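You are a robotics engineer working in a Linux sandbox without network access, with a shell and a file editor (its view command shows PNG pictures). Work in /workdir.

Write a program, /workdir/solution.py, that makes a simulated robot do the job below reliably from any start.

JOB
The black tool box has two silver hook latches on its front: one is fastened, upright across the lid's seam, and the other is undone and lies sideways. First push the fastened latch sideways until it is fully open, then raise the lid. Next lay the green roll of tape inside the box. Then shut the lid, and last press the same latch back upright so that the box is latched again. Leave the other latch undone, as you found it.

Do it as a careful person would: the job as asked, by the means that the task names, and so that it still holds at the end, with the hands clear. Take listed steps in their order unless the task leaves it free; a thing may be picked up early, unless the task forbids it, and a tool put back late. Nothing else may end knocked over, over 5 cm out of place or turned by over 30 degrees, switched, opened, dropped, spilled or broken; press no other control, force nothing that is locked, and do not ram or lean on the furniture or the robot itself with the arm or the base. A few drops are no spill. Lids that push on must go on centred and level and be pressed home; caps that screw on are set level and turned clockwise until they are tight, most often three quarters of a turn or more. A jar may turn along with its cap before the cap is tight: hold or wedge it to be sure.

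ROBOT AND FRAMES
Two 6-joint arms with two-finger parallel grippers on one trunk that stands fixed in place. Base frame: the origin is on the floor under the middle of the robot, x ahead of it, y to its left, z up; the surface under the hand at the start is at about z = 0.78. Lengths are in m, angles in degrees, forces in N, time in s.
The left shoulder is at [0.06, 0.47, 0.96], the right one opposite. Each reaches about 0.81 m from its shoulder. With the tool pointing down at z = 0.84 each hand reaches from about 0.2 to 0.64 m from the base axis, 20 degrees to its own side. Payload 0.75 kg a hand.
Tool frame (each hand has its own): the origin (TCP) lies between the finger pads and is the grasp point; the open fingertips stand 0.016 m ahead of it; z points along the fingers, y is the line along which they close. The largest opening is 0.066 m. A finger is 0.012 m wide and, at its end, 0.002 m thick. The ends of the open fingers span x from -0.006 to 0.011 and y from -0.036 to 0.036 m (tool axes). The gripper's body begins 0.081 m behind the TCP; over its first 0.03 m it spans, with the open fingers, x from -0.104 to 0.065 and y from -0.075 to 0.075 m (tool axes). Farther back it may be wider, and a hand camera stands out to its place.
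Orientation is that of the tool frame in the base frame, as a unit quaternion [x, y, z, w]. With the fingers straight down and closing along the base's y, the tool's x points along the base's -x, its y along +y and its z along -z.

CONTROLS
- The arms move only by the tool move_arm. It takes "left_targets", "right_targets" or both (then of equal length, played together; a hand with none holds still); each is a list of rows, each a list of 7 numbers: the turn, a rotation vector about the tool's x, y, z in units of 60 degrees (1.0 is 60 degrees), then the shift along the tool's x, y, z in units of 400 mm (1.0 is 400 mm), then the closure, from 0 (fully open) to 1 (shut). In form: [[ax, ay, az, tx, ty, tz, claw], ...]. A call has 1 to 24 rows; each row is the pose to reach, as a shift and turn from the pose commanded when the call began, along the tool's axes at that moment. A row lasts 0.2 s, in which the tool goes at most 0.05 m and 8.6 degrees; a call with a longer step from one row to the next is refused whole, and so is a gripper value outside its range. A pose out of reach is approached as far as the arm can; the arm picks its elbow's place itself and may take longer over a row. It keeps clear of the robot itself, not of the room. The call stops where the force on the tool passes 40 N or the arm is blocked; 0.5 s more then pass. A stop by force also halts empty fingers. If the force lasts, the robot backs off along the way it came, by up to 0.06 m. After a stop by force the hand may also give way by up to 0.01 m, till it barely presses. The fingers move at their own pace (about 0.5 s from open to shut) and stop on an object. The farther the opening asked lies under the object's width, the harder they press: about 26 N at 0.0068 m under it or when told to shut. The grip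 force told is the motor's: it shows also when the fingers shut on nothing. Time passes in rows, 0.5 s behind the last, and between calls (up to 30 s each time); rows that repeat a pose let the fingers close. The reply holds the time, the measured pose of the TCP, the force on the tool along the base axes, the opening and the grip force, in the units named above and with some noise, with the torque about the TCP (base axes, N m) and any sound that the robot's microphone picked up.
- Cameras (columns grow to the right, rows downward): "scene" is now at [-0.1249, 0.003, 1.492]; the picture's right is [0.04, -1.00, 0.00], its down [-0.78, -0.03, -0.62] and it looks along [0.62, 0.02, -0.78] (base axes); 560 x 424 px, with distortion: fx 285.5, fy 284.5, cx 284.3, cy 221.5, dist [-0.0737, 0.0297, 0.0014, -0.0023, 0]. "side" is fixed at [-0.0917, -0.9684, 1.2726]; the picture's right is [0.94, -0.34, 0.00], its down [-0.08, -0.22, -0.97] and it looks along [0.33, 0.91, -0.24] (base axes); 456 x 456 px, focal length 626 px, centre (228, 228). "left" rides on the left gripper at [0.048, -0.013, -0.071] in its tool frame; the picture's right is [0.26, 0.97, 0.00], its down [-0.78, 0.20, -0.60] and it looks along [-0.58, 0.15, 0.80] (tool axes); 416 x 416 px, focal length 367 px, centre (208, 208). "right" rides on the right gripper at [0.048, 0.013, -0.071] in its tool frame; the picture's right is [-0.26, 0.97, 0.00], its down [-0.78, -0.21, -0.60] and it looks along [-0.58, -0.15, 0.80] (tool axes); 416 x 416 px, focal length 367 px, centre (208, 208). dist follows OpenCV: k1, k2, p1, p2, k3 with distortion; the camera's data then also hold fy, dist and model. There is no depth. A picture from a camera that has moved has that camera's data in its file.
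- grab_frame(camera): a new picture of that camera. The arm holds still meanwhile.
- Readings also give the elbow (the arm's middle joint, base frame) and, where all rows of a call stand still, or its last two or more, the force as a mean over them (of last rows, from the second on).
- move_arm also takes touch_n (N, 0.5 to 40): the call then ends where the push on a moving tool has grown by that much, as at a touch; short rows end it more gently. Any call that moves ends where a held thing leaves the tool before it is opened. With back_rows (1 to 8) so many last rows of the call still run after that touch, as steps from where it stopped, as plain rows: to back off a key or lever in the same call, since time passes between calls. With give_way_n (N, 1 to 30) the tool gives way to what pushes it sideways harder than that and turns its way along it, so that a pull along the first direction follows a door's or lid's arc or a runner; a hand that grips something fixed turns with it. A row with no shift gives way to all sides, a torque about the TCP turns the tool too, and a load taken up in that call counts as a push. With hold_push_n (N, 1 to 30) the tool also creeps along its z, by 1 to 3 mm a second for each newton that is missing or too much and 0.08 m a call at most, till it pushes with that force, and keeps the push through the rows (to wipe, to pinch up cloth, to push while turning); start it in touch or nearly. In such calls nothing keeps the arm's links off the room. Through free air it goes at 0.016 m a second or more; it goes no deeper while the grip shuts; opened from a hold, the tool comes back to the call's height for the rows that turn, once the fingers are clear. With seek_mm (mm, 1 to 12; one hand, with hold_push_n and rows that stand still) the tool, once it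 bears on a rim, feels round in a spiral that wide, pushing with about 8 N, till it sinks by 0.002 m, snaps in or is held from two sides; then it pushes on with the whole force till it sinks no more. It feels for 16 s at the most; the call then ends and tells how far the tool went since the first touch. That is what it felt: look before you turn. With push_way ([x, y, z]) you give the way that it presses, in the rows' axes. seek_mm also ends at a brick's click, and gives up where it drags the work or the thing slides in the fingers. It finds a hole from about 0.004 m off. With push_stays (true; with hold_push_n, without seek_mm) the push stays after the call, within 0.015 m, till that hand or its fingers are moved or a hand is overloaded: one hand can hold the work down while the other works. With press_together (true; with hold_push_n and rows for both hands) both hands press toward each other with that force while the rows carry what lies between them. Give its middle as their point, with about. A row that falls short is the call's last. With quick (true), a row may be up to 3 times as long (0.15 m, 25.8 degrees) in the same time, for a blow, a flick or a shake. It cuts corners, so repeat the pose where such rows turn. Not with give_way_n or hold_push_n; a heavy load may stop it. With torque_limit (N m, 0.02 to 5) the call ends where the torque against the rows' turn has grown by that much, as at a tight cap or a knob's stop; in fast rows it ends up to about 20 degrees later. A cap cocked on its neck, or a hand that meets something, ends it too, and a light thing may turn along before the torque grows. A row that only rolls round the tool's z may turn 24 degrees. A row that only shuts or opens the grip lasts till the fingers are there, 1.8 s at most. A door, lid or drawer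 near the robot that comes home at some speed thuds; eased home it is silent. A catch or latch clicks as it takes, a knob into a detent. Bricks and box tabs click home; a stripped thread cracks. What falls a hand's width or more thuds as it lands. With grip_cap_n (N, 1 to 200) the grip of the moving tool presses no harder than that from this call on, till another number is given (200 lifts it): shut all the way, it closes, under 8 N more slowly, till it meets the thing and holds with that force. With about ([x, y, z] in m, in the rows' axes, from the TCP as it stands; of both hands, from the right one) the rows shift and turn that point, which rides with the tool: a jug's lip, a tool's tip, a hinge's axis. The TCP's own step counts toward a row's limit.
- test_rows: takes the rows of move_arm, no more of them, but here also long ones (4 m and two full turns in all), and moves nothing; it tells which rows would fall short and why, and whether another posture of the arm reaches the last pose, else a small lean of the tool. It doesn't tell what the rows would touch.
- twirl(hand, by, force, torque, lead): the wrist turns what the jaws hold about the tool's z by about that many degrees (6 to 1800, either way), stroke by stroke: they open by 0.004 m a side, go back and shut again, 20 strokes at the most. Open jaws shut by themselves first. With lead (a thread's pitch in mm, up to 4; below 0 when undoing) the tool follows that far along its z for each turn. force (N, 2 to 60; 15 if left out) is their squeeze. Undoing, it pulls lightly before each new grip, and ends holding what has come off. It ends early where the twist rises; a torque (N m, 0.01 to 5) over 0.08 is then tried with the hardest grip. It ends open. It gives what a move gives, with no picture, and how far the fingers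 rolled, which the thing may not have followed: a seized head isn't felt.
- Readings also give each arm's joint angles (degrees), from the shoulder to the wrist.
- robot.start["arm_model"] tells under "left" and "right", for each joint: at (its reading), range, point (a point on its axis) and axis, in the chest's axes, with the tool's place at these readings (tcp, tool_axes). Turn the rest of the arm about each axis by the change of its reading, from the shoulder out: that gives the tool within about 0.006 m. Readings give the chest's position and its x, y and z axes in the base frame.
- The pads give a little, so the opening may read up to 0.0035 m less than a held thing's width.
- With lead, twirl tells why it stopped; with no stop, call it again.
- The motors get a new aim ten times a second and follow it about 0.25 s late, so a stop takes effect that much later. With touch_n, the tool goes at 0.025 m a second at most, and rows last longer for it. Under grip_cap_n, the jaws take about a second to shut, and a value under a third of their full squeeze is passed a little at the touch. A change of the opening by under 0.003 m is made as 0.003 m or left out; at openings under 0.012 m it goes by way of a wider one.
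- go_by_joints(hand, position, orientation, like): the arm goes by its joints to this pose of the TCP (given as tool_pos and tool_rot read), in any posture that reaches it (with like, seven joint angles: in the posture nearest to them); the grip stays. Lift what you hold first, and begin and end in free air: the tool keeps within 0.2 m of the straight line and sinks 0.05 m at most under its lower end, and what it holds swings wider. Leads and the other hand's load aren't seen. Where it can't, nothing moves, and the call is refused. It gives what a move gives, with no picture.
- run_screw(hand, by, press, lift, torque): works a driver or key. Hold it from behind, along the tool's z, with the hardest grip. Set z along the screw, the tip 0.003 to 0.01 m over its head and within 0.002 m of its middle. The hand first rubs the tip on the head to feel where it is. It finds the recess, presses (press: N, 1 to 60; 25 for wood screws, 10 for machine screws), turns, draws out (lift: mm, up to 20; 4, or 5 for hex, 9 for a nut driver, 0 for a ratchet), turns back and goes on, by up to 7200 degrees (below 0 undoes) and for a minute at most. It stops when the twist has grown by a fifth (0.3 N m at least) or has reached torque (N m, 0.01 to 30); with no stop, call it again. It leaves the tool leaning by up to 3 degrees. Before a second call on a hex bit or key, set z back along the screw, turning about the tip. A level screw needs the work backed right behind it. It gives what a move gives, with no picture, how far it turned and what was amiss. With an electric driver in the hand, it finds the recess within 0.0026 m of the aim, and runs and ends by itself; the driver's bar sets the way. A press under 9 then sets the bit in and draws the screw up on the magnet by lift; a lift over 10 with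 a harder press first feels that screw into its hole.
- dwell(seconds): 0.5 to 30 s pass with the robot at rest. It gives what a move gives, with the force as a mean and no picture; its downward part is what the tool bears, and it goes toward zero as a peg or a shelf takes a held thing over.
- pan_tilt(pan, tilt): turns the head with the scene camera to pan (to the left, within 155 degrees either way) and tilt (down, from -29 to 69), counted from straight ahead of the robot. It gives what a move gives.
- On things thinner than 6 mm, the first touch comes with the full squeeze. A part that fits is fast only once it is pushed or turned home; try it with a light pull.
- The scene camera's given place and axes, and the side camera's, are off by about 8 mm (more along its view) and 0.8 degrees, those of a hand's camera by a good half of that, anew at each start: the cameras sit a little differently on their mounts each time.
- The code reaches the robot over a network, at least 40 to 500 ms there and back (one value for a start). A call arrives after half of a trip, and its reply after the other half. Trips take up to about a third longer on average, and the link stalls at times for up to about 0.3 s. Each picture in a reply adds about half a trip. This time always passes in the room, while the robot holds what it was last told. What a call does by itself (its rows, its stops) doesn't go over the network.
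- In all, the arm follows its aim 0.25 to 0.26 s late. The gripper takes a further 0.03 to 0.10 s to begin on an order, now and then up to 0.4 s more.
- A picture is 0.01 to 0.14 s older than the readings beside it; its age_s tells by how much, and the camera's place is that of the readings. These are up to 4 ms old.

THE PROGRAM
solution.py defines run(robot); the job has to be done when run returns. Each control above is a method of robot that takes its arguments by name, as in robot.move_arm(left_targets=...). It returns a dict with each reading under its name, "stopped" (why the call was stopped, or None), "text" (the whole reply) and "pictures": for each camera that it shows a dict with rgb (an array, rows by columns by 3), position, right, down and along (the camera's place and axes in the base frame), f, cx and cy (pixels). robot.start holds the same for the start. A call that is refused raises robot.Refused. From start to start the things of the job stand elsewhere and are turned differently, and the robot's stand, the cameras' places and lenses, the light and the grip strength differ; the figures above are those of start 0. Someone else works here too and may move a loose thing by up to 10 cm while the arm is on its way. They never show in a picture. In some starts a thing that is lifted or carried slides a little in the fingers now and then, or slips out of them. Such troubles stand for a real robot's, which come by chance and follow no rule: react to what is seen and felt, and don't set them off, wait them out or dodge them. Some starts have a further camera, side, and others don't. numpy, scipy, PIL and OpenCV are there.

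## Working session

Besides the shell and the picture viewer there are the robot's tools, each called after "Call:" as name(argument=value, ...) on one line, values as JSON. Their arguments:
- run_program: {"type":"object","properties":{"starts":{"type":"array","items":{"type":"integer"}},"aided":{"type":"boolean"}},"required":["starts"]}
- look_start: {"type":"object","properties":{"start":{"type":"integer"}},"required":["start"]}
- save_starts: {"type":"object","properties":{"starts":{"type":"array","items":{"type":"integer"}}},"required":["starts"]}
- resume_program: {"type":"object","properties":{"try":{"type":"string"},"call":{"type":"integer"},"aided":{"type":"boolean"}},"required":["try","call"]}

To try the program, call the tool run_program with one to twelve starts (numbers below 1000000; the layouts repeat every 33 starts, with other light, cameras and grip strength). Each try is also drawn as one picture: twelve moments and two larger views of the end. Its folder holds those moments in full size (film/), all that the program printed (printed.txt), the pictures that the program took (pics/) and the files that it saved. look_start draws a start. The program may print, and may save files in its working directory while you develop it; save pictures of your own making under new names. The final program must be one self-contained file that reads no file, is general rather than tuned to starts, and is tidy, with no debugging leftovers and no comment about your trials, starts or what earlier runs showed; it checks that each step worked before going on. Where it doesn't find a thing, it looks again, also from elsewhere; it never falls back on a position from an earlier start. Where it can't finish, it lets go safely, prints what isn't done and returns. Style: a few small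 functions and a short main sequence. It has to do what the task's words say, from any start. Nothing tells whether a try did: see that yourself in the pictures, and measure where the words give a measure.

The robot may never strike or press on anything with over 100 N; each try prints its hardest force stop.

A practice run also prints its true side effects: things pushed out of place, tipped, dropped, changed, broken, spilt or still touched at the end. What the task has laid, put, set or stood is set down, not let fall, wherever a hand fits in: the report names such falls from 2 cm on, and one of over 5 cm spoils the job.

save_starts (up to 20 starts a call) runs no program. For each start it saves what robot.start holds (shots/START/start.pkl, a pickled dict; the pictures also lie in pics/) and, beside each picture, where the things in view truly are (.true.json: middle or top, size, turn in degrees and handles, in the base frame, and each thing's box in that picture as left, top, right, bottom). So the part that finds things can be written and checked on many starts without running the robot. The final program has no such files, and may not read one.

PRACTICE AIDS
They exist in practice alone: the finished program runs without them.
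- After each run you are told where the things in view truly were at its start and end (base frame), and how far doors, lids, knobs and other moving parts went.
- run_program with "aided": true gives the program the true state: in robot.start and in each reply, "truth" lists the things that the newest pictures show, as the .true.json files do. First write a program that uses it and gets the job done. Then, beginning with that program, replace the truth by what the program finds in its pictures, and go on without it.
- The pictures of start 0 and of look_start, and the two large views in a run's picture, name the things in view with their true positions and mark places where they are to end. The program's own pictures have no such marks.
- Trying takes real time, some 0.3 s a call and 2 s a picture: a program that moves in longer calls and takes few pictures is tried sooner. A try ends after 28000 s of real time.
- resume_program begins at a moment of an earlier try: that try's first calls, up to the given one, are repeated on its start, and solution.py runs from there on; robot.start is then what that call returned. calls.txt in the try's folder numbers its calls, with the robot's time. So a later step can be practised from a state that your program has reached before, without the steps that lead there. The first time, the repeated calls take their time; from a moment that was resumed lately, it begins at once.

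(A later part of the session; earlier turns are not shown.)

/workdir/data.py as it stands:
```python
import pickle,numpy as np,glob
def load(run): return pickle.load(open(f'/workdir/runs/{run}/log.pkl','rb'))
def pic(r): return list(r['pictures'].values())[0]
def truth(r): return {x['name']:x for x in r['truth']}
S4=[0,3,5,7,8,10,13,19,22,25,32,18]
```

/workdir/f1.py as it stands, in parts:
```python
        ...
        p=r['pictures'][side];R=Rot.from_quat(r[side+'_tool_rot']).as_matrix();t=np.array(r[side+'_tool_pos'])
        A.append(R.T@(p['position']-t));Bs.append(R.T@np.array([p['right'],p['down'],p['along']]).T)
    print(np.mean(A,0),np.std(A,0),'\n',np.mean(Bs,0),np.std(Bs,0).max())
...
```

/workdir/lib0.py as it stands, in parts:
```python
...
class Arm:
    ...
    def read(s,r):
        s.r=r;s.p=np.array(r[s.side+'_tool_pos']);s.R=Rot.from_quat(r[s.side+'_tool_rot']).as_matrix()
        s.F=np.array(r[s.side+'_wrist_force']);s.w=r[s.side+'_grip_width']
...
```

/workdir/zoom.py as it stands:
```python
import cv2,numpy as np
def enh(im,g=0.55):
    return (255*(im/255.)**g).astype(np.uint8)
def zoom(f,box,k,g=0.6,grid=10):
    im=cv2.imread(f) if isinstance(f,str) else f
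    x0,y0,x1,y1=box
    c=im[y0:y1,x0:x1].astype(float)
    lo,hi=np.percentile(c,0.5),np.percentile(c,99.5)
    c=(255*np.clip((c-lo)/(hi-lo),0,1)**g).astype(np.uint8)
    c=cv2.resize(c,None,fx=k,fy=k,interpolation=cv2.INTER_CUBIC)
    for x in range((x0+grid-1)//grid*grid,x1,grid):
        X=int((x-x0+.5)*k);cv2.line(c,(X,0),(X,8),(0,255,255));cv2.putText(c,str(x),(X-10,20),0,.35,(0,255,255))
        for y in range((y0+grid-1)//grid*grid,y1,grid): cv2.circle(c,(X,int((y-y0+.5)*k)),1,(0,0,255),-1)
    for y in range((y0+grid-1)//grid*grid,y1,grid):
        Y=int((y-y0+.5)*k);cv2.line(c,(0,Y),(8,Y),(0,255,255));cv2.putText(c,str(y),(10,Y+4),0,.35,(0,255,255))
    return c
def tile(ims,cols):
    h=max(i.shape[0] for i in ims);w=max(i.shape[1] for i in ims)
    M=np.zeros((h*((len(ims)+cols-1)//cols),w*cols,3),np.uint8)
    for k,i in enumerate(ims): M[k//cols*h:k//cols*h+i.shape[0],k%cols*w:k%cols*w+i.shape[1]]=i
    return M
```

View /workdir/v/a.png

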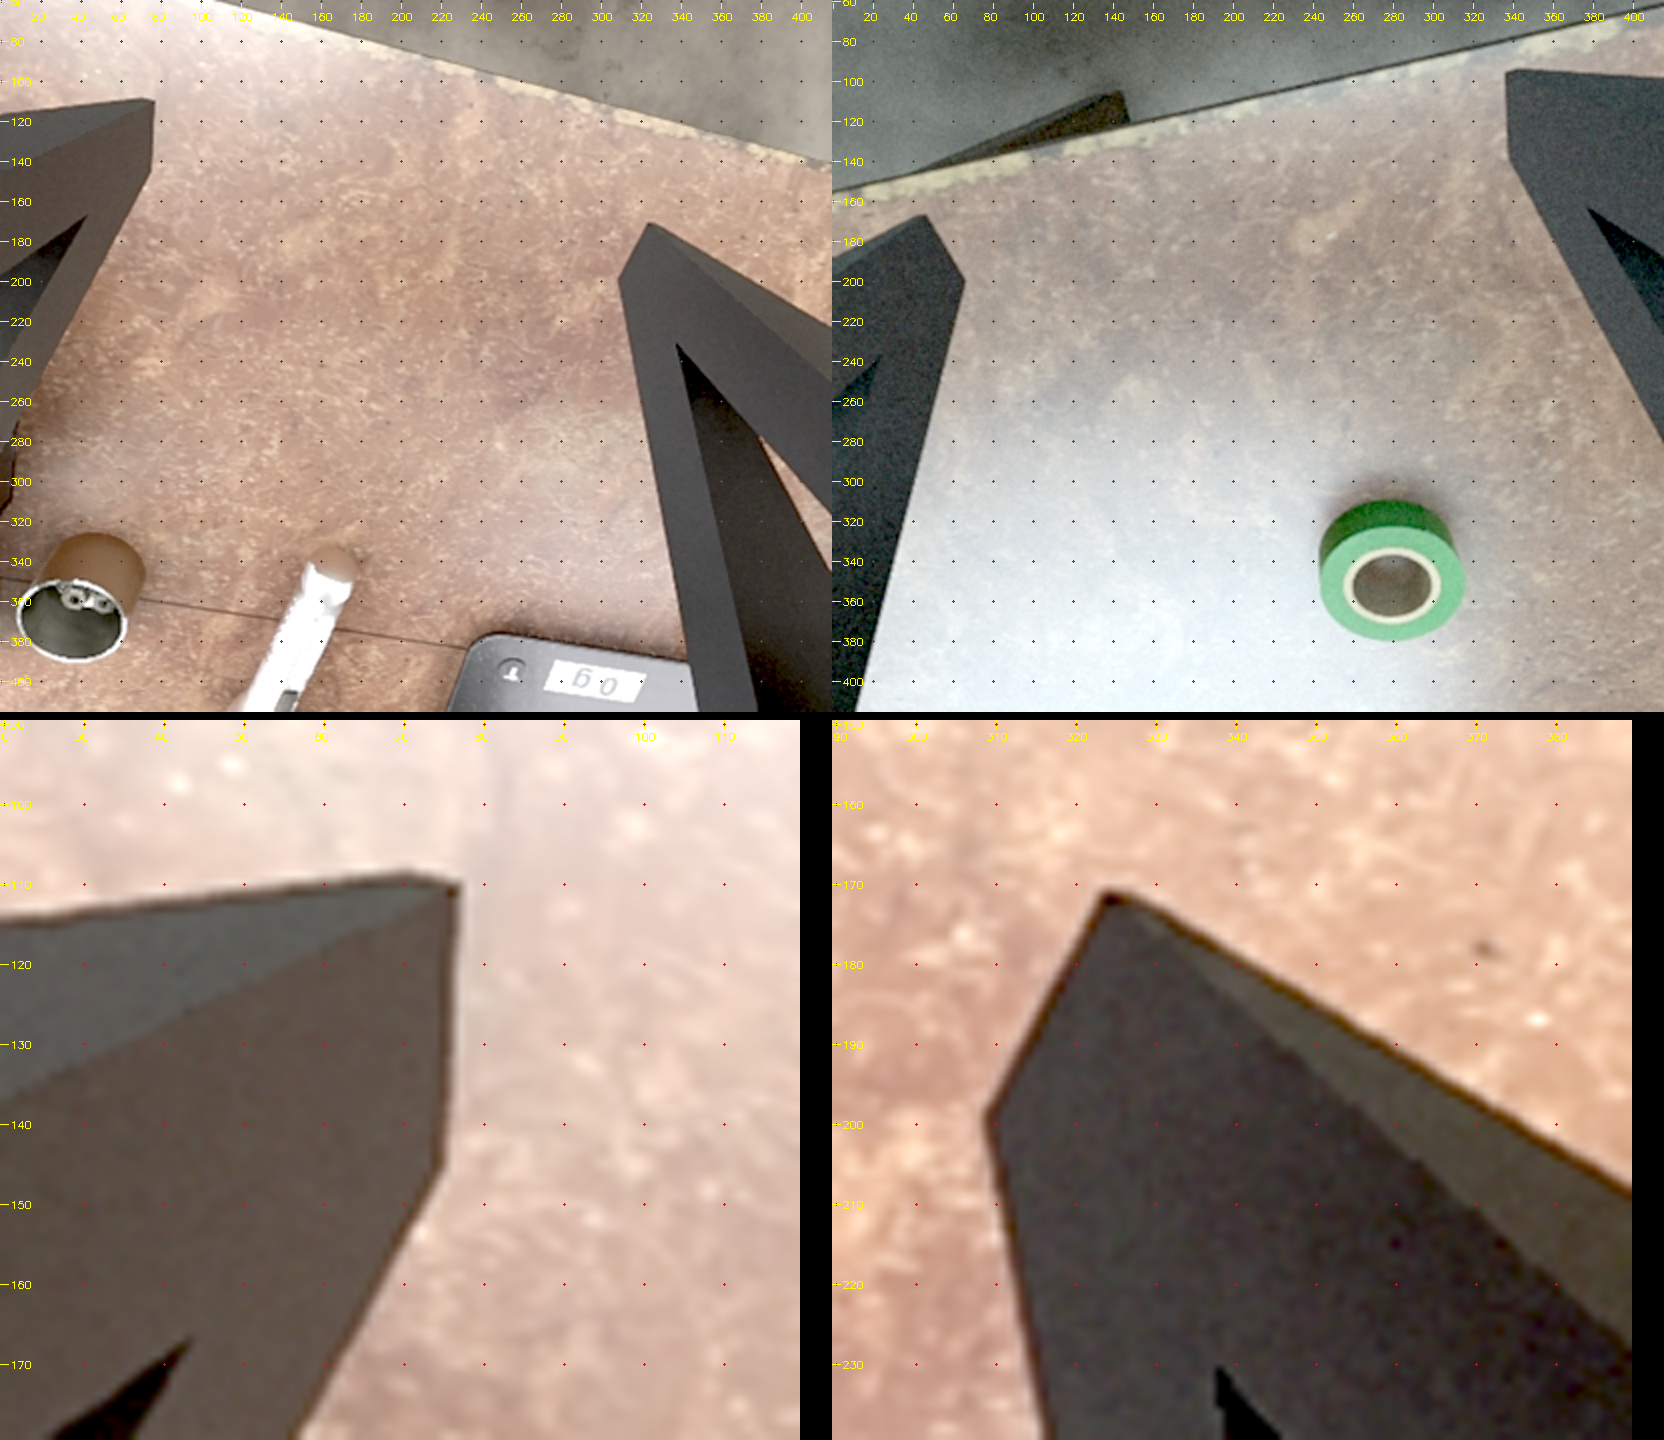

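```bash
cd /workdir; cat > vis.py <<'E'
import numpy as np, cv2, itertools
from scipy.spatial.transform import Rotation as Rot
from scipy.ndimage import map_coordinates
def turn(axis,deg): return Rot.from_euler(axis,deg,degrees=True).as_matrix()
def pose(R=np.eye(3),p=(0,0,0)):
    T=np.eye(4);T[:3,:3]=R;T[:3,3]=p;return T
def apply(T,X): return np.asarray(X)@T[:3,:3].T+T[:3,3]
def about(axis,deg,p):
    R=turn(axis,deg);return pose(R,p-R@p)
inv=np.linalg.inv
BINS=12
class View:
    def __init__(s,pic):
        s.rgb=pic['rgb'];s.h,s.w=s.rgb.shape[:2]
        s.T=pose(np.array([pic['right'],pic['down'],pic['along']]).T,pic['position'])
        s.f=np.array([pic['f'],pic.get('fy',pic['f'])]);s.c=np.array([pic['cx'],pic['cy']])-.5
        s.dist=np.array(pic.get('dist',[0]*5),float)
        s.log=np.log(cv2.GaussianBlur(s.rgb.astype(np.float32),(0,0),.8)+10)
        s.hidden=np.zeros((s.h,s.w),np.uint8);s._d=None
    def pixels(s,X):
        x,y=np.moveaxis(X[...,:2]/np.maximum(X[...,2:],1e-3),-1,0)
        k1,k2,p1,p2,_=s.dist;r=np.minimum(x*x+y*y,4);k=1+k1*r+k2*r*r
        return np.stack([x*k+2*p1*x*y+p2*(r+2*x*x),y*k+p1*(r+2*y*y)+2*p2*x*y],-1)*s.f+s.c
    def sees(s,uv,m=4):
        u,v=np.moveaxis(np.rint(uv).astype(int),-1,0)
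        return (u>=m)&(v>=m)&(u<s.w-m)&(v<s.h-m)&(s.hidden[v.clip(0,s.h-1),u.clip(0,s.w-1)]==0)
    def distances(s):
        if s._d is None:
            canvas=np.full((BINS,s.h,s.w),255,np.uint8)
            for g in (s.log.mean(2),s.log[...,0]):
              grey=np.clip((g-np.log(14))*86,0,255).astype(np.uint8)
              for x0,y0,x1,y1 in cv2.createLineSegmentDetector().detect(grey)[0].reshape(-1,4):
                if np.hypot(x1-x0,y1-y0)>7:
                    b=np.arctan2(y1-y0,x1-x0)/np.pi*BINS
                    for k in (int(np.floor(b))%BINS,int(np.ceil(b))%BINS):
                        cv2.line(canvas[k],(round(x0),round(y0)),(round(x1),round(y1)),0)
            s._d=np.array([cv2.distanceTransform(c,cv2.DIST_L2,3) for c in canvas])
        return s._d
    def edge_offsets(s,uv,t,reach):
        n=np.c_[-t[:,1],t[:,0]];a=np.arange(-reach-1,reach+1.1,.5)
        P=uv[:,None,None]+n[:,None,None]*a[None,:,None,None]+t[:,None,None]*np.arange(-3,4.)[None,None,:,None]
        prof=cv2.remap(s.log,*[P[...,k].reshape(len(uv),-1).astype(np.float32) for k in (0,1)],cv2.INTER_LINEAR,borderMode=cv2.BORDER_REPLICATE).reshape(len(uv),len(a),7,3).mean(2)
        g=np.linalg.norm(prof[:,2:]-prof[:,:-2],axis=2)/3**.5;a=a[1:-1]
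        peak=(g[:,1:-1]>=g[:,:-2])&(g[:,1:-1]>g[:,2:])
        k=np.argmax(peak*np.sqrt(g[:,1:-1])*np.exp(-.5*(a[1:-1]/reach)**2),1)+1;i=np.arange(len(uv))
        lo,mid,hi=g[i,k-1],g[i,k],g[i,k+1]
        return n,a[k]+.25*(hi-lo)/np.maximum(2*mid-lo-hi,1e-6)*peak[i,k-1],np.clip((mid-.012)/.02,0,1)*peak[i,k-1]
def linearise(f,x,sd):
    y=f(x);return y,np.stack([(f(x+e*h)-y)/h if h>0 else 0*y for e,h in zip(np.eye(len(x)),sd*1e-3)],-1)
def search(view,model,x0,P,rng,rounds=9,n=2500):
    """model(x) -> f: x -> pixels (M,2,2) of short pieces visible at x"""
    D=view.distances();x=x0.copy();sd=np.sqrt(np.diag(P));L=np.linalg.cholesky(P+1e-14*np.eye(len(x)))
    Z=rng.standard_normal((n*2,len(x)))*1.15;z=np.zeros(len(x))
    for it in range(rounds):
        x=x0+L@z;f=model(x,60 if it<3 else 15);uv,J=linearise(f,x,sd)
        t=uv[:,1]-uv[:,0];b=np.rint(np.arctan2(t[:,1],t[:,0])/np.pi*BINS).astype(int)%BINS
        A=J[:,0]@L
        U=(uv[:,0]+((Z-z)@A.reshape(-1,len(x)).T).reshape(len(Z),-1,2)).astype(np.float32)
        spread=np.median(np.linalg.norm(U.std(0),axis=1));w=np.clip(spread/3,2,14)
        u=np.rint(U[...,0]).astype(int).clip(0,view.w-1);v=np.rint(U[...,1]).astype(int).clip(0,view.h-1)
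        hit=np.where(view.sees(U),1/(1+(D[b,v,u]/w)**2),.4)
        sc=hit.mean(1)-.002*(Z**2).sum(1)
        E=Z[np.argsort(-sc)[:60]];z=E[:5].mean(0)
        Z=np.r_[E,E[rng.integers(0,60,n)]+rng.multivariate_normal(0*z,np.cov(E.T),n)*rng.uniform(.1,.8,(n,1))]
    return x0+L@z
def refine(view,model,x,x0,P,reaches=(6,4,3,2.5,2,2),noise=3.):
    sd=np.sqrt(np.diag(P));Pi=inv(P+1e-14*np.eye(len(x)))
    for reach in reaches:
        uv,J=linearise(model(x,0),x,sd);ok=view.sees(uv[:,0]);uv,J=uv[ok],J[ok,0]
        t=uv[:,1]-uv[:,0];t/=np.linalg.norm(t,axis=1)[:,None]
        n,d,q=view.edge_offsets(uv[:,0],t,reach);H=np.einsum('mi,mik->mk',n,J);dx=0*x
        for _ in range(4):
            w=q/(1+((d-H@dx)/(reach/2))**2)/noise**2
            I=Pi+H.T@(H*w[:,None]);dx=np.linalg.solve(I,H.T@(w*d)+Pi@(x0-x))
        x=x+dx
    return x,inv(I),float(np.mean(q*(np.abs(d)<1.5)))
def draw(view,uv,k=2,g=.7):
    im=cv2.resize((255*(view.rgb[...,::-1]/255.)**g).astype(np.uint8),None,fx=k,fy=k,interpolation=cv2.INTER_CUBIC)
    for (u,v),ok in zip(uv,view.sees(uv,0)):
        if ok: cv2.circle(im,(int((u+.5)*k),int((v+.5)*k)),1,(0,255,0),-1)
    return im
E
cat > f2.py <<'E'
from vis import *
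from data import *
from zoom import tile
np.set_printoptions(precision=1,suppress=True,linewidth=170)
def mount(side):
    s=1 if side=='left' else -1
    return pose(Rot.from_matrix([[.2561*s,-.7757,-.5768],[.9666,.2053*s,.153*s],[0,-.5968,.8024]]).as_matrix(),[.048,-.0128*s,-.0703])
M=mount('left')
def bp(u,v,y):
    d=M[:3,:3]@[(u-207.5)/366.6,(v-207.5)/366.6,1];return (M[:3,3]+d*(y-M[1,3])/d[1])*1000
for u,v,y in [(77,110,-.033),(75,145,-.033),(10,267,-.033),(20,136-11,-.033),(323.5,171,.033),(308.5,199,.033),(348,410,.033),(390,229,.033)]: print(bp(u,v,y))
E
python3 f2.py; python3 -c "
import cv2;print(cv2.__version__)
import pickle
for s in range(40):
    r=pickle.load(open(f'shots/{s}/start.pkl','rb'));print(s,r['left_tool_pos'],r['left_grip_width'],r['right_tool_pos'],r['right_grip_width'],r['right_tool_rot']) if s%3==2 else 0
"
```

```text
[ 10.1 -33.    8.7]
[  1.1 -33.    8.6]
[ -2.8 -33.  -27.7]
[ 20.2 -33.  -21.5]
[ 4.3 33.  19.7]
[-6.  33.  19.9]
[-17.2  33.  -36.3]
[ 12.9  33.  -15.9]
4.12.0
2 [0.3096, 0.1722, 1.1189] 0.066 [0.2824, -0.0676, 1.118] 0.066 [-0.001, 1.0, -0.005, -0.003]
5 [0.2589, 0.1319, 1.1188] 0.0659 [0.2824, -0.0679, 1.1175] 0.0659 [-0.001, 1.0, -0.006, -0.003]
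8 [0.2854, 0.2103, 1.1189] 0.066 [0.3003, -0.4698, 1.1581] 0.066 [-0.002, 1.0, 0.0, -0.003]
11 [0.3012, 0.187, 1.119] 0.0659 [0.284, -0.0587, 1.1178] 0.0659 [-0.001, 1.0, -0.006, -0.003]
14 [0.2825, 0.2138, 1.1195] 0.0659 [0.2765, -0.0875, 1.1183] 0.0659 [0.0, 1.0, -0.005, -0.003]
17 [0.2604, 0.1279, 1.1183] 0.0661 [0.2801, -0.0771, 1.118] 0.0661 [-0.001, 1.0, -0.005, -0.003]
20 [0.2764, 0.0899, 1.1179] 0.0661 [0.2681, -0.1111, 1.1185] 0.0661 [0.0, 1.0, -0.005, -0.003]
23 [0.2603, 0.1292, 1.1192] 0.066 [0.2599, -0.1297, 1.1191] 0.066 [-0.001, 1.0, -0.004, -0.002]
26 [0.3317, 0.2559, 1.1192] 0.066 [0.2845, -0.0582, 1.1184] 0.066 [-0.001, 1.0, -0.005, -0.003]
29 [0.3113, 0.1701, 1.1189] 0.0659 [0.2718, -0.1014, 1.1179] 0.0659 [0.0, 1.0, -0.006, -0.003]
32 [0.3089, 0.2821, 1.12] 0.066 [0.3006, -0.4696, 1.1583] 0.066 [0.002, 1.0, 0.001, -0.003]
35 [0.3032, 0.1834, 1.119] 0.0661 [0.2871, -0.0461, 1.1177] 0.0661 [0.0, 1.0, -0.005, -0.003]
38 [0.2668, 0.115, 1.1479] 0.066 [0.2768, -0.0876, 1.1174] 0.066 [0.0, 1.0, -0.006, -0.003]
```

```bash
cd /workdir; cat > f3.py <<'E'
from vis import *
from data import *
from zoom import tile
np.set_printoptions(precision=2,suppress=True,linewidth=170)
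def mount(side):
    s=1 if side=='left' else -1
    return pose(Rot.from_matrix([[.2561*s,-.7757,-.5768],[.9666,.2053*s,.153*s],[0,-.5968,.8024]]).as_matrix(),[.048,-.0128*s,-.0703])
def small(x): return pose(Rot.from_rotvec(x[3:6]).as_matrix(),x[:3])
def outline(m,w):
    out=[]
    for k,s in enumerate((1,-1)):
        ax,bx,z,sl,ox,oy,th=m[7*k:7*k+7]
        A=np.array([ax,s*w/2,z]);B=np.array([bx,s*w/2,z]);C=B+[-sl,0,-.04];A2=A+[0,s*th,0];D=A2+[ox,s*oy,-.03]
        for P,Q,n in ((A,B,8),(B,C,20),(A2,D,16)):
            for t in (np.arange(n)+1)/(n+1): out.append([P+(Q-P)*t,P+(Q-P)*(t+.02)])
    return np.array(out)
m0=np.array([.006,-.003,.015,.006,.008,.008,.0015]*2);msd=np.array([.003,.003,.003,.003,.003,.003,.001]*2)
P=np.diag(np.r_[[.004]*3,[.008]*3]**2)
rng=np.random.default_rng(0)
V=[]
for s in S4:
    L=load(f'004_start{s}');V+=[(s,'right',View(pic(L[1])),.066),(s,'left',View(pic(L[2])),.066)]
for s in range(40):
    if s in S4: continue
    r=pickle.load(open(f'shots/{s}/start.pkl','rb'))
    V+=[(s,k,View(r['pictures'][k]),r[k+'_grip_width']) for k in ('left','right')]
proj=lambda v,side,x,m,w:v.pixels(apply(inv(mount(side)@small(x)),outline(m,w)))
X=[];Q=[]
for s,side,v,w in V:
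    model=lambda x,_:(lambda x:proj(v,side,x,m0,w))
    x=search(v,model,np.zeros(6),P,rng);x,C,q=refine(v,model,x,np.zeros(6),P,noise=1.5);X.append(x);Q.append(q);v._d=None
print(np.array(Q))
m=m0.copy();n=len(V)
for it in range(6):
    I=np.diag(np.r_[1/msd**2,np.tile(1/np.diag(P),n)]);g=I@np.r_[m0-m,-np.concatenate(X)];rs=[]
    for i,(s,side,v,w) in enumerate(V):
        if Q[i]<.3: continue
        uv,J=linearise(lambda y:proj(v,side,y[14:],y[:14],w),np.r_[m,X[i]],np.r_[msd,np.sqrt(np.diag(P))]);ok=v.sees(uv[:,0]);uv,J=uv[ok],J[ok,0]
        t=uv[:,1]-uv[:,0];t/=np.linalg.norm(t,axis=1)[:,None];nn,d,q=v.edge_offsets(uv[:,0],t,4 if it<3 else 2);H=np.einsum('mi,mik->mk',nn,J);wt=q/(1+d**2)
        idx=np.r_[0:14,14+6*i:20+6*i];I[np.ix_(idx,idx)]+=H.T@(H*wt[:,None]);g[idx]+=H.T@(wt*d);rs.append(np.median(abs(d)))
    dx=np.linalg.solve(I,g);m+=dx[:14];X=[x+dx[14+6*i:20+6*i] for i,x in enumerate(X)];print(np.mean(rs),np.max(rs),m*1000)
X=np.array(X);ok=np.array(Q)>.3
for side in ('left','right'):
    k=ok&np.array([v[1]==side for v in V]);print(side,X[k].mean(0)*1000,X[k].std(0)*1000,abs(X[k]).max(0)*1000)
pickle.dump({(v[0],v[1]):x for v,x in zip(V,X)},open('mounts.pkl','wb'))
cv2.imwrite('v/a.png',tile([draw(V[i][2],proj(V[i][2],V[i][1],X[i],m,V[i][3])[:,0],1) for i in np.argsort(Q)[:8]],4))
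E
time python3 f3.py
```

```text
[0.9  0.96 0.9  0.84 0.9  0.86 0.82 0.8  0.83 0.53 0.73 0.94 0.92 0.8  0.84 0.74 0.88 0.92 0.88 0.93 0.9  0.87 0.89 0.86 0.75 0.83 0.79 0.91 0.9  0.86 0.89 0.91 0.83
 0.88 0.8  0.91 0.75 0.77 0.91 0.91 0.78 0.76 0.73 0.82 0.84 0.7  0.86 0.88 0.91 0.86 0.78 1.   0.76 0.82 0.87 0.75 0.74 0.78 0.9  0.8  0.87 0.84 0.91 0.86 0.78 0.96
 0.91 0.91 0.79 0.82 0.91 0.82 0.85 0.84 0.9  0.95 0.82 0.87 0.72 0.95]
0.46194301331051973 1.1680672019720078 [ 8.14 -1.46 18.42  6.55  7.25  9.3   0.66  8.47 -1.16 17.97  6.6   7.29  9.21  0.29]
0.3324993542715674 1.1136679574847221 [ 8.62 -1.52 17.91  6.68  7.41  8.74 -0.19  8.95 -1.27 17.5   6.76  7.38  8.89 -0.73]
0.27418139125802554 0.9214282147586346 [ 8.98 -1.76 17.95  6.74  7.47  8.55 -1.45  9.33 -1.12 16.99  6.79  7.42  8.85 -1.33]
0.22219455557642503 0.6449975669384003 [ 9.09 -1.76 17.88  6.78  7.47  8.67 -1.75  9.38 -1.14 16.96  6.79  7.47  8.81 -1.5 ]
0.21879408624954522 0.7584153935313225 [ 9.11 -1.74 17.84  6.79  7.49  8.6  -1.74  9.37 -1.15 16.98  6.79  7.48  8.79 -1.52]
0.21907406984828412 0.8909397162497044 [ 9.11 -1.73 17.82  6.8   7.5   8.57 -1.73  9.37 -1.16 16.99  6.79  7.48  8.8  -1.53]
left [  2.08   0.51   0.36   5.4  -18.37 -11.83] [2.53 2.59 5.57 7.41 7.68 5.86] [ 7.92  7.66 11.   25.08 32.26 23.88]
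right [-2.27  0.89  0.42  5.67 18.26 11.91] [2.16 2.5  5.48 6.24 5.83 6.29] [ 7.68  5.57 13.1  20.93 28.61 21.72]
real	0m19.836s
user	0m32.757s
sys	0m0.914s
```

View /workdir/v/a.png

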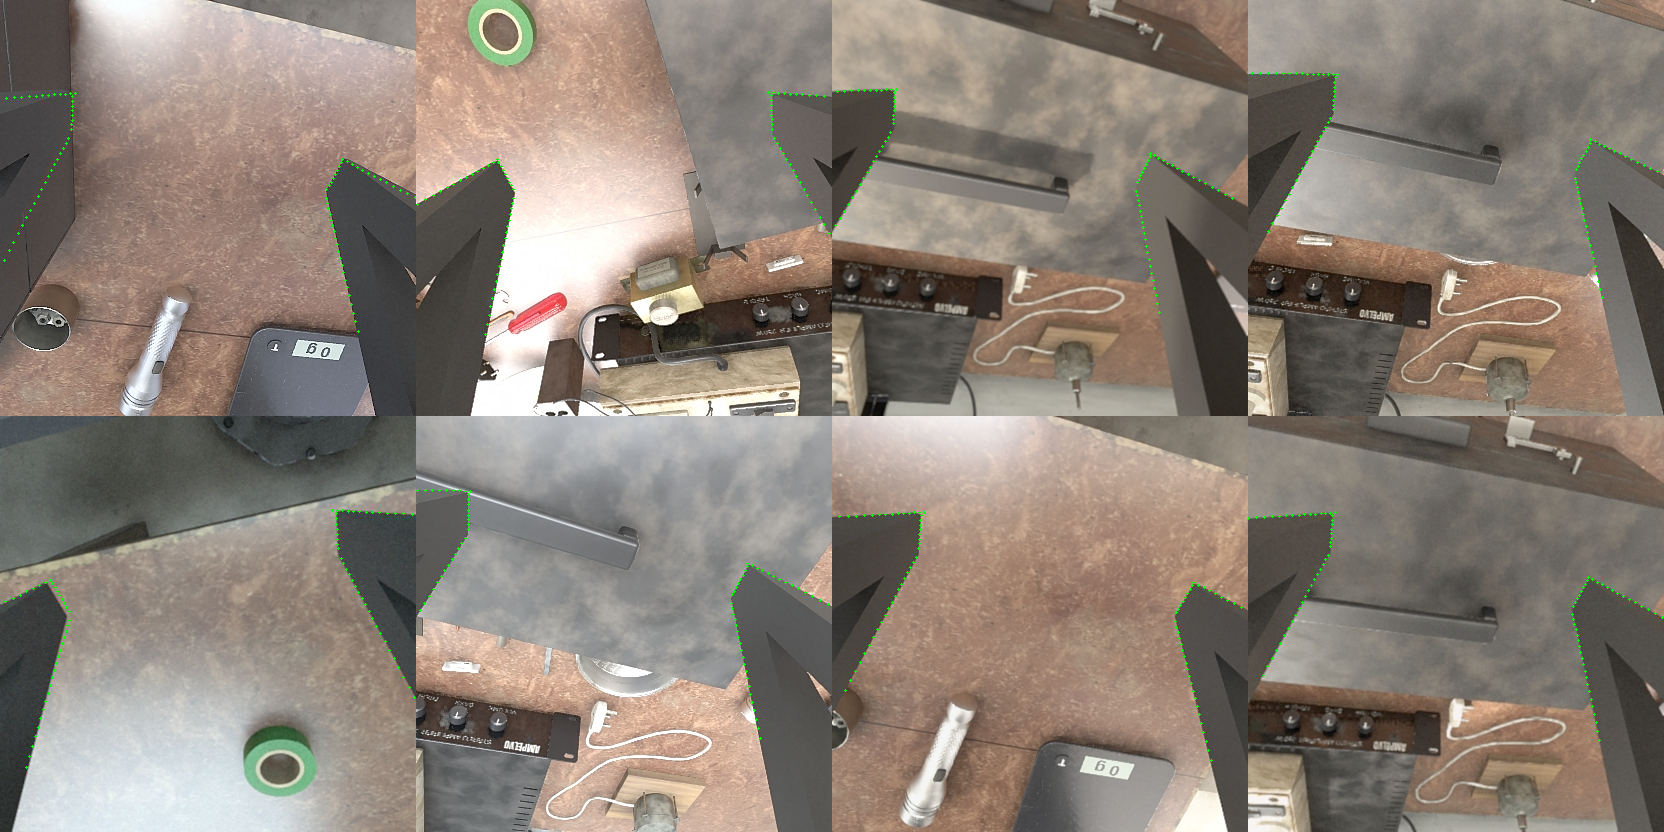

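```bash
cd /workdir; python3 - <<'E'
s=open('f3.py').read()
s=s.replace("ax,bx,z,sl,ox,oy,th=m[7*k:7*k+7]","ax,bx,z,sl,ox,oy,th,ya,yb,yc,zb=m[:11];dx,dy,dz=m[11:14]*s")
s=s.replace("A=np.array([ax,s*w/2,z]);B=np.array([bx,s*w/2,z]);C=B+[-sl,0,-.04]","A=np.array([ax+dx,s*(w/2+ya),z+dz]);B=np.array([bx+dx,s*(w/2+ya+yb),z+zb+dz]);C=B+[-sl,s*yc,-.04]")
s=s.replace("m0=np.array([.006,-.003,.015,.006,.008,.008,.0015]*2);msd=np.array([.003,.003,.003,.003,.003,.003,.001]*2)","m0=np.array([.007,-.003,.016,.006,.008,.008,.001,.001,0,0,0,0,0,0]);msd=np.array([.003]*14)")
s=s.replace("P=np.diag(np.r_[[.004]*3,[.008]*3]**2)","P=np.diag(np.r_[.0025,.0025,.0055,[.008]*3]**2)").replace("if Q[i]<.3","if Q[i]<.6").replace("range(6):\n    I","range(9):\n    I").replace("print(np.array(Q))","")
open('f3.py','w').write(s)
E
python3 f3.py
```

```text
0.41248056658726373 0.7008593678474426 [11.53  2.92 10.1  12.68  6.48 11.91  1.59 -2.85 -0.28  3.22 -0.63  0.13  0.   -0.26]
0.8547623192335558 1.4149908944964409 [11.29  2.54 10.45 13.61  6.25 12.48  1.68 -2.73 -0.16  3.56 -0.33  0.13  0.   -0.26]
0.13238152184912674 0.6674030721187592 [11.35  2.56 10.47 13.8   6.21 12.56  1.5  -2.72 -0.18  3.66 -0.38  0.15  0.   -0.31]
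0.11091397511713867 0.4644144270569086 [11.34  2.57 10.47 13.84  6.21 12.56  1.5  -2.72 -0.19  3.69 -0.4   0.16  0.   -0.31]
0.11065666188332665 0.49698385735973716 [11.35  2.57 10.48 13.85  6.2  12.57  1.46 -2.71 -0.19  3.7  -0.41  0.15  0.   -0.3 ]
0.10792373600003274 0.5339509290643036 [11.36  2.57 10.49 13.87  6.19 12.6   1.43 -2.71 -0.2   3.7  -0.42  0.15  0.   -0.31]
0.10719124993727147 0.5176684034377104 [11.37  2.57 10.51 13.88  6.2  12.58  1.39 -2.7  -0.2   3.71 -0.44  0.16  0.   -0.31]
0.10715455291910639 0.5424853721633554 [11.36  2.57 10.51 13.91  6.2  12.55  1.41 -2.7  -0.2   3.72 -0.44  0.16  0.   -0.32]
0.10613405140989189 0.5559563059359789 [11.35  2.57 10.52 13.92  6.2  12.55  1.41 -2.69 -0.2   3.72 -0.44  0.16  0.   -0.32]
left [ 1.    0.16  0.6  -0.48  1.16 -2.8 ] [2.87 2.77 5.1  4.61 3.96 5.17] [ 7.47  8.99 10.73 11.89  8.25 13.36]
right [-0.71  0.29  1.59  0.61 -1.31  2.45] [2.2  2.54 5.02 4.1  5.09 5.96] [ 6.61  5.29 14.26 10.33 10.91 16.02]
```

```bash
cd /workdir; sed -i 's/msd=np.array(\[.003\]\*14)/msd=np.array([.003,.003,.00003,.01,.01,.01,.002,.003,.00001,.005,.00001,.00001,.00001,.00001])/' f3.py; python3 f3.py | tail -3
cat > boxm.py <<'E'
from vis import *
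def mount(side):
    s=1 if side=='left' else -1
    return pose(Rot.from_matrix([[.2561*s,-.7757,-.5768],[.9666,.2053*s,.153*s],[0,-.5968,.8024]]).as_matrix(),[.048,-.0128*s,-.0703])
def small(x): return pose(Rot.from_rotvec(x[3:6]).as_matrix(),x[:3])
HINGE=np.array([.106,0,.904]);PIV=np.array([-.108,-.112,.881])
def mm(*b): return np.array(b,float).reshape(-1,3,2)/1000
BODY=mm((-104,104,-200,200,780,903))
LID=mm((-104,104,-200,200,904,959.5),(-120,-104,-35,35,908,916),(-9,9,-75,75,976,984),(-7,7,-74,-62,959.5,976),(-7,7,62,74,959.5,976))
HOOK=mm((-2,2,-12,6,-6,6),(-2,2,-12,-4,6,40),(-2,2,-12,8,40,46),(-16,-2,-12,-8,27,46))
def parts(lid,hooks):
    return [(np.eye(4),BODY),(about('y',lid,HINGE),LID)]+[(pose(turn('x',a),PIV+[0,dy,0]),HOOK) for a,dy in zip(hooks,(0,.224))]
def edges(b):
    for ax in range(3):
        o=[k for k in range(3) if k!=ax]
        for i,j in itertools.product((0,1),repeat=2):
            A=b[:,0].copy();A[o[0]]=b[o[0],i];A[o[1]]=b[o[1],j];B=A.copy();B[ax]=b[ax,1]
            yield A,B
def blocked(X,eye,b,m=2e-4):
    d=eye-X;d[np.abs(d)<1e-9]=1e-9
    t=(np.stack([b[:,0]+m,b[:,1]-m])[:,None]-X)/d
    return t.min(0).max(1).clip(0)<t.max(0).min(1).clip(None,1)
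def samples(view,Tcb,ps,margin,gap=7):
    """Tcb: box -> camera. returns per part the short pieces of visible edges"""
    eye=inv(Tcb)[:3,3];out=[]
    for T,boxes in ps:
        S=[]
        for b in boxes:
            for A,B in edges(b):
                L=np.linalg.norm(B-A);t=(np.arange(200)+.5)/200
                X=A+t[:,None]*(B-A);Xc=apply(Tcb@T,X);uv=view.pixels(Xc)
                ok=(Xc[:,2]>.03)&np.all((uv>-margin)&(uv<np.array([view.w,view.h])+margin),1)
                X,uv=X[ok],uv[ok]
                if len(X)<2: continue
                s=np.r_[0,np.cumsum(np.linalg.norm(np.diff(uv,axis=0),axis=1))];g=gap*(2 if L>.1 else 1)
                if s[-1]<5: continue
                n=max(1,round(s[-1]/g));X=X[np.searchsorted(s,(np.arange(n)+.5)/n*s[-1])]
                S.append(np.stack([X,X+(B-A)/L*.001],1))
        S=np.concatenate(S) if S else np.zeros((0,2,3));X=apply(T,S[:,0]);ok=np.ones(len(S),bool)
        for T2,b2 in ps:
            for b in b2: ok&=~blocked(apply(inv(T2),X),apply(inv(T2),eye),b)
        out.append(S[ok])
    return out
def fingers(w):
    out=[]
    for s in (1,-1):
        A=np.array([.0088,s*(w/2-.0006),.016]);B=A-[.0094,0,0];C=B+[-.0139,s*.0037,-.04];A2=A+[0,s*.0014,0];D=A2+[.0062,s*.0126,-.03]
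        out.append([C,B,A,A2,D])
    return np.array(out)
def mask_fingers(view,M,w):
    for C,B,A,A2,D in fingers(w):
        P=np.array([B+(C-B)*1.6,B,A,A2,A2+(D-A2)*1.6,(C+D)/2+[0,np.sign(A[1])*.03,-.03]])
        uv=np.rint(view.pixels(apply(inv(M),P))).astype(np.int32)
        cv2.fillPoly(view.hidden,[uv],1);cv2.polylines(view.hidden,[uv],True,1,11)
E
cat > b1.py <<'E'
from boxm import *
from data import *
from zoom import tile
import time
np.set_printoptions(precision=1,suppress=True,linewidth=170)
MO=pickle.load(open('mounts.pkl','rb'));rng=np.random.default_rng(0)
out=[];ims=[]
for s in S4:
    L=load(f'004_start{s}');T=truth(L[0]);a=np.array(T['left tool box hook']['pivot'])-T['right tool box hook']['pivot']
    yaw=np.degrees(np.arctan2(-a[0],a[1]));c=T['tool box']['centre'];Bx=pose(turn('z',yaw),[c[0],c[1],0])
    for i in range(3,12):
        side=list(L[i]['pictures'])[0];v=View(pic(L[i]));M=mount(side)@small(MO[s,side]);mask_fingers(v,M,.066)
        Tt=v.T@inv(mount(side))
        def tcb(x): return inv(pose(Rot.from_rotvec(x[3:]).as_matrix()@Tt[:3,:3],Tt[:3,3]+x[:3])@M)@Bx
        ps=parts(0,(0,90))
        def model(x,margin):
            S=np.concatenate([apply(T,p) for (T,_),p in zip(ps,samples(v,tcb(x),ps,margin))])
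            return lambda x:v.pixels(apply(tcb(x),S))
        if i in (3,10): x0=np.zeros(6);P=np.diag(np.r_[[.012]*3,[.05]*3]**2)
        else: x0=x;P=np.diag(np.r_[[.006]*3,[.02]*3]**2)
        t=time.time();x=search(v,model,x0,P,rng);x,C,q=refine(v,model,x,x0,P)
        print(s,i,x[:3]*1000,np.degrees(x[3:]),'sd',np.sqrt(np.diag(C))[:3]*1000,round(q,2),round(time.time()-t,1)) if s in (0,10,25) or q<.45 else 0
        out.append((s,side,i,Tt,x,C,q));ims.append((q,draw(v,model(x,0)(x)[:,0],2)))
pickle.dump(out,open('b1.pkl','wb'))
ims.sort(key=lambda a:a[0]);cv2.imwrite('v/a.png',cv2.resize(tile([i for _,i in ims[:3]+ims[50:53]],3),None,fx=.7,fy=.7,interpolation=cv2.INTER_AREA))
E
python3 b1.py
```

```text
0.11206934711884094 0.46986332908272743 [ 8.8  -0.66 16.   13.81  6.14 12.71  2.24 -0.68 -0.01  3.66  0.    0.    0.    0.  ]
left [ 0.29 -0.15  0.61  0.02 -0.39 -2.01] [3.02 2.96 5.45 4.65 4.14 5.19] [ 7.12  9.93 11.41 11.54  9.48 12.59]
right [-0.04  0.03  1.43  0.49 -1.08  1.83] [2.34 2.71 5.38 4.22 4.93 6.12] [ 6.34  5.95 14.98  9.41 10.85 16.45]
0 3 [-13.4  -9.4   1.6] [-2.8  1.1 -1.1] sd [1.1 1.7 1.1] 0.87 0.7
0 4 [-18.1 -10.7   0.3] [-1.9  1.3 -1.2] sd [1.  1.1 0.8] 0.82 0.6
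0 5 [-17.1  -8.7  -3.7] [-1.9  1.7 -1.8] sd [0.9 1.  0.9] 0.86 0.6
0 6 [-16.5  -8.4  -3.3] [-1.8  1.7 -2.1] sd [0.6 0.5 0.4] 0.85 0.6
0 7 [-16.8  -6.9  -6.5] [-1.3  1.8 -1.7] sd [0.7 1.2 0.7] 0.85 0.6
0 8 [-14.3 -10.5   3.5] [-2.6  0.8 -1. ] sd [0.8 1.1 0.6] 0.87 0.6
0 9 [-10.8  -9.5   2.3] [-3.3  0.2 -0.5] sd [1.9 2.1 1.1] 0.91 0.5
0 10 [-8.3  6.1  3.4] [-0.8  0.4  2.7] sd [1.1 1.2 1.2] 0.9 0.5
0 11 [-7.4  4.7  2.3] [-1.1  0.   2.8] sd [0.6 0.7 0.4] 0.97 0.5
10 3 [5.8 8.  5.4] [1.8 0.6 0.3] sd [0.9 1.6 0.8] 0.89 0.6
10 4 [6.  7.9 5.1] [1.7 0.3 0.6] sd [0.7 0.8 0.5] 0.89 0.6
10 5 [5.6 7.4 6.1] [ 1.5 -0.2  0.9] sd [0.8 0.8 0.7] 0.84 0.6
10 6 [5.1 7.1 3. ] [ 1.6 -1.5  0.9] sd [0.6 0.5 0.4] 0.79 0.5
10 7 [6.3 4.7 5.5] [ 0.9 -1.3  1.2] sd [0.8 0.8 0.5] 0.84 0.5
10 8 [4.1 6.2 1.8] [1.9 0.9 0.7] sd [0.7 1.2 0.5] 0.84 0.6
10 9 [4.6 6.3 5.1] [ 2.   1.  -0.2] sd [1.4 1.8 0.9] 0.93 0.6
10 10 [ 0.9 -3.5  4.6] [-0.8  0.5  1.4] sd [1.1 1.1 1.1] 0.86 0.5
10 11 [ 0.6 -1.8  3.3] [-1.1  0.3  0.7] sd [0.6 0.6 0.4] 0.89 0.5
25 3 [1.8 1.3 5.7] [ 0.4  0.1 -1.5] sd [1.1 1.5 0.9] 0.85 0.6
25 4 [0.2 0.8 4.8] [ 0.6  0.1 -1.5] sd [0.8 0.9 0.6] 0.85 0.6
25 5 [-0.4 -0.   4.7] [ 0.9  0.2 -1.3] sd [0.9 0.8 0.8] 0.86 0.5
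25 6 [-1.6 -0.6  4.3] [ 0.9  0.6 -1.3] sd [0.8 0.7 0.7] 0.94 0.5
25 7 [-4.5 -6.4  6.4] [ 0.8  1.3 -1.3] sd [1.1 1.4 0.8] 0.77 0.5
25 8 [ 1.8 -1.   4.3] [ 0.8  0.1 -0.9] sd [0.7 1.2 0.6] 0.81 0.5
25 9 [ 2.4 -0.3  4.9] [ 0.4  0.1 -1.2] sd [1.6 1.9 1. ] 0.92 0.6
25 10 [-5.3  6.7  5. ] [-0.2 -1.1  2.7] sd [1.1 1.  1.1] 0.86 0.5
25 11 [-6.3  5.7  4. ] [-0.6 -1.3  3. ] sd [0.7 0.6 0.4] 0.82 0.5
```

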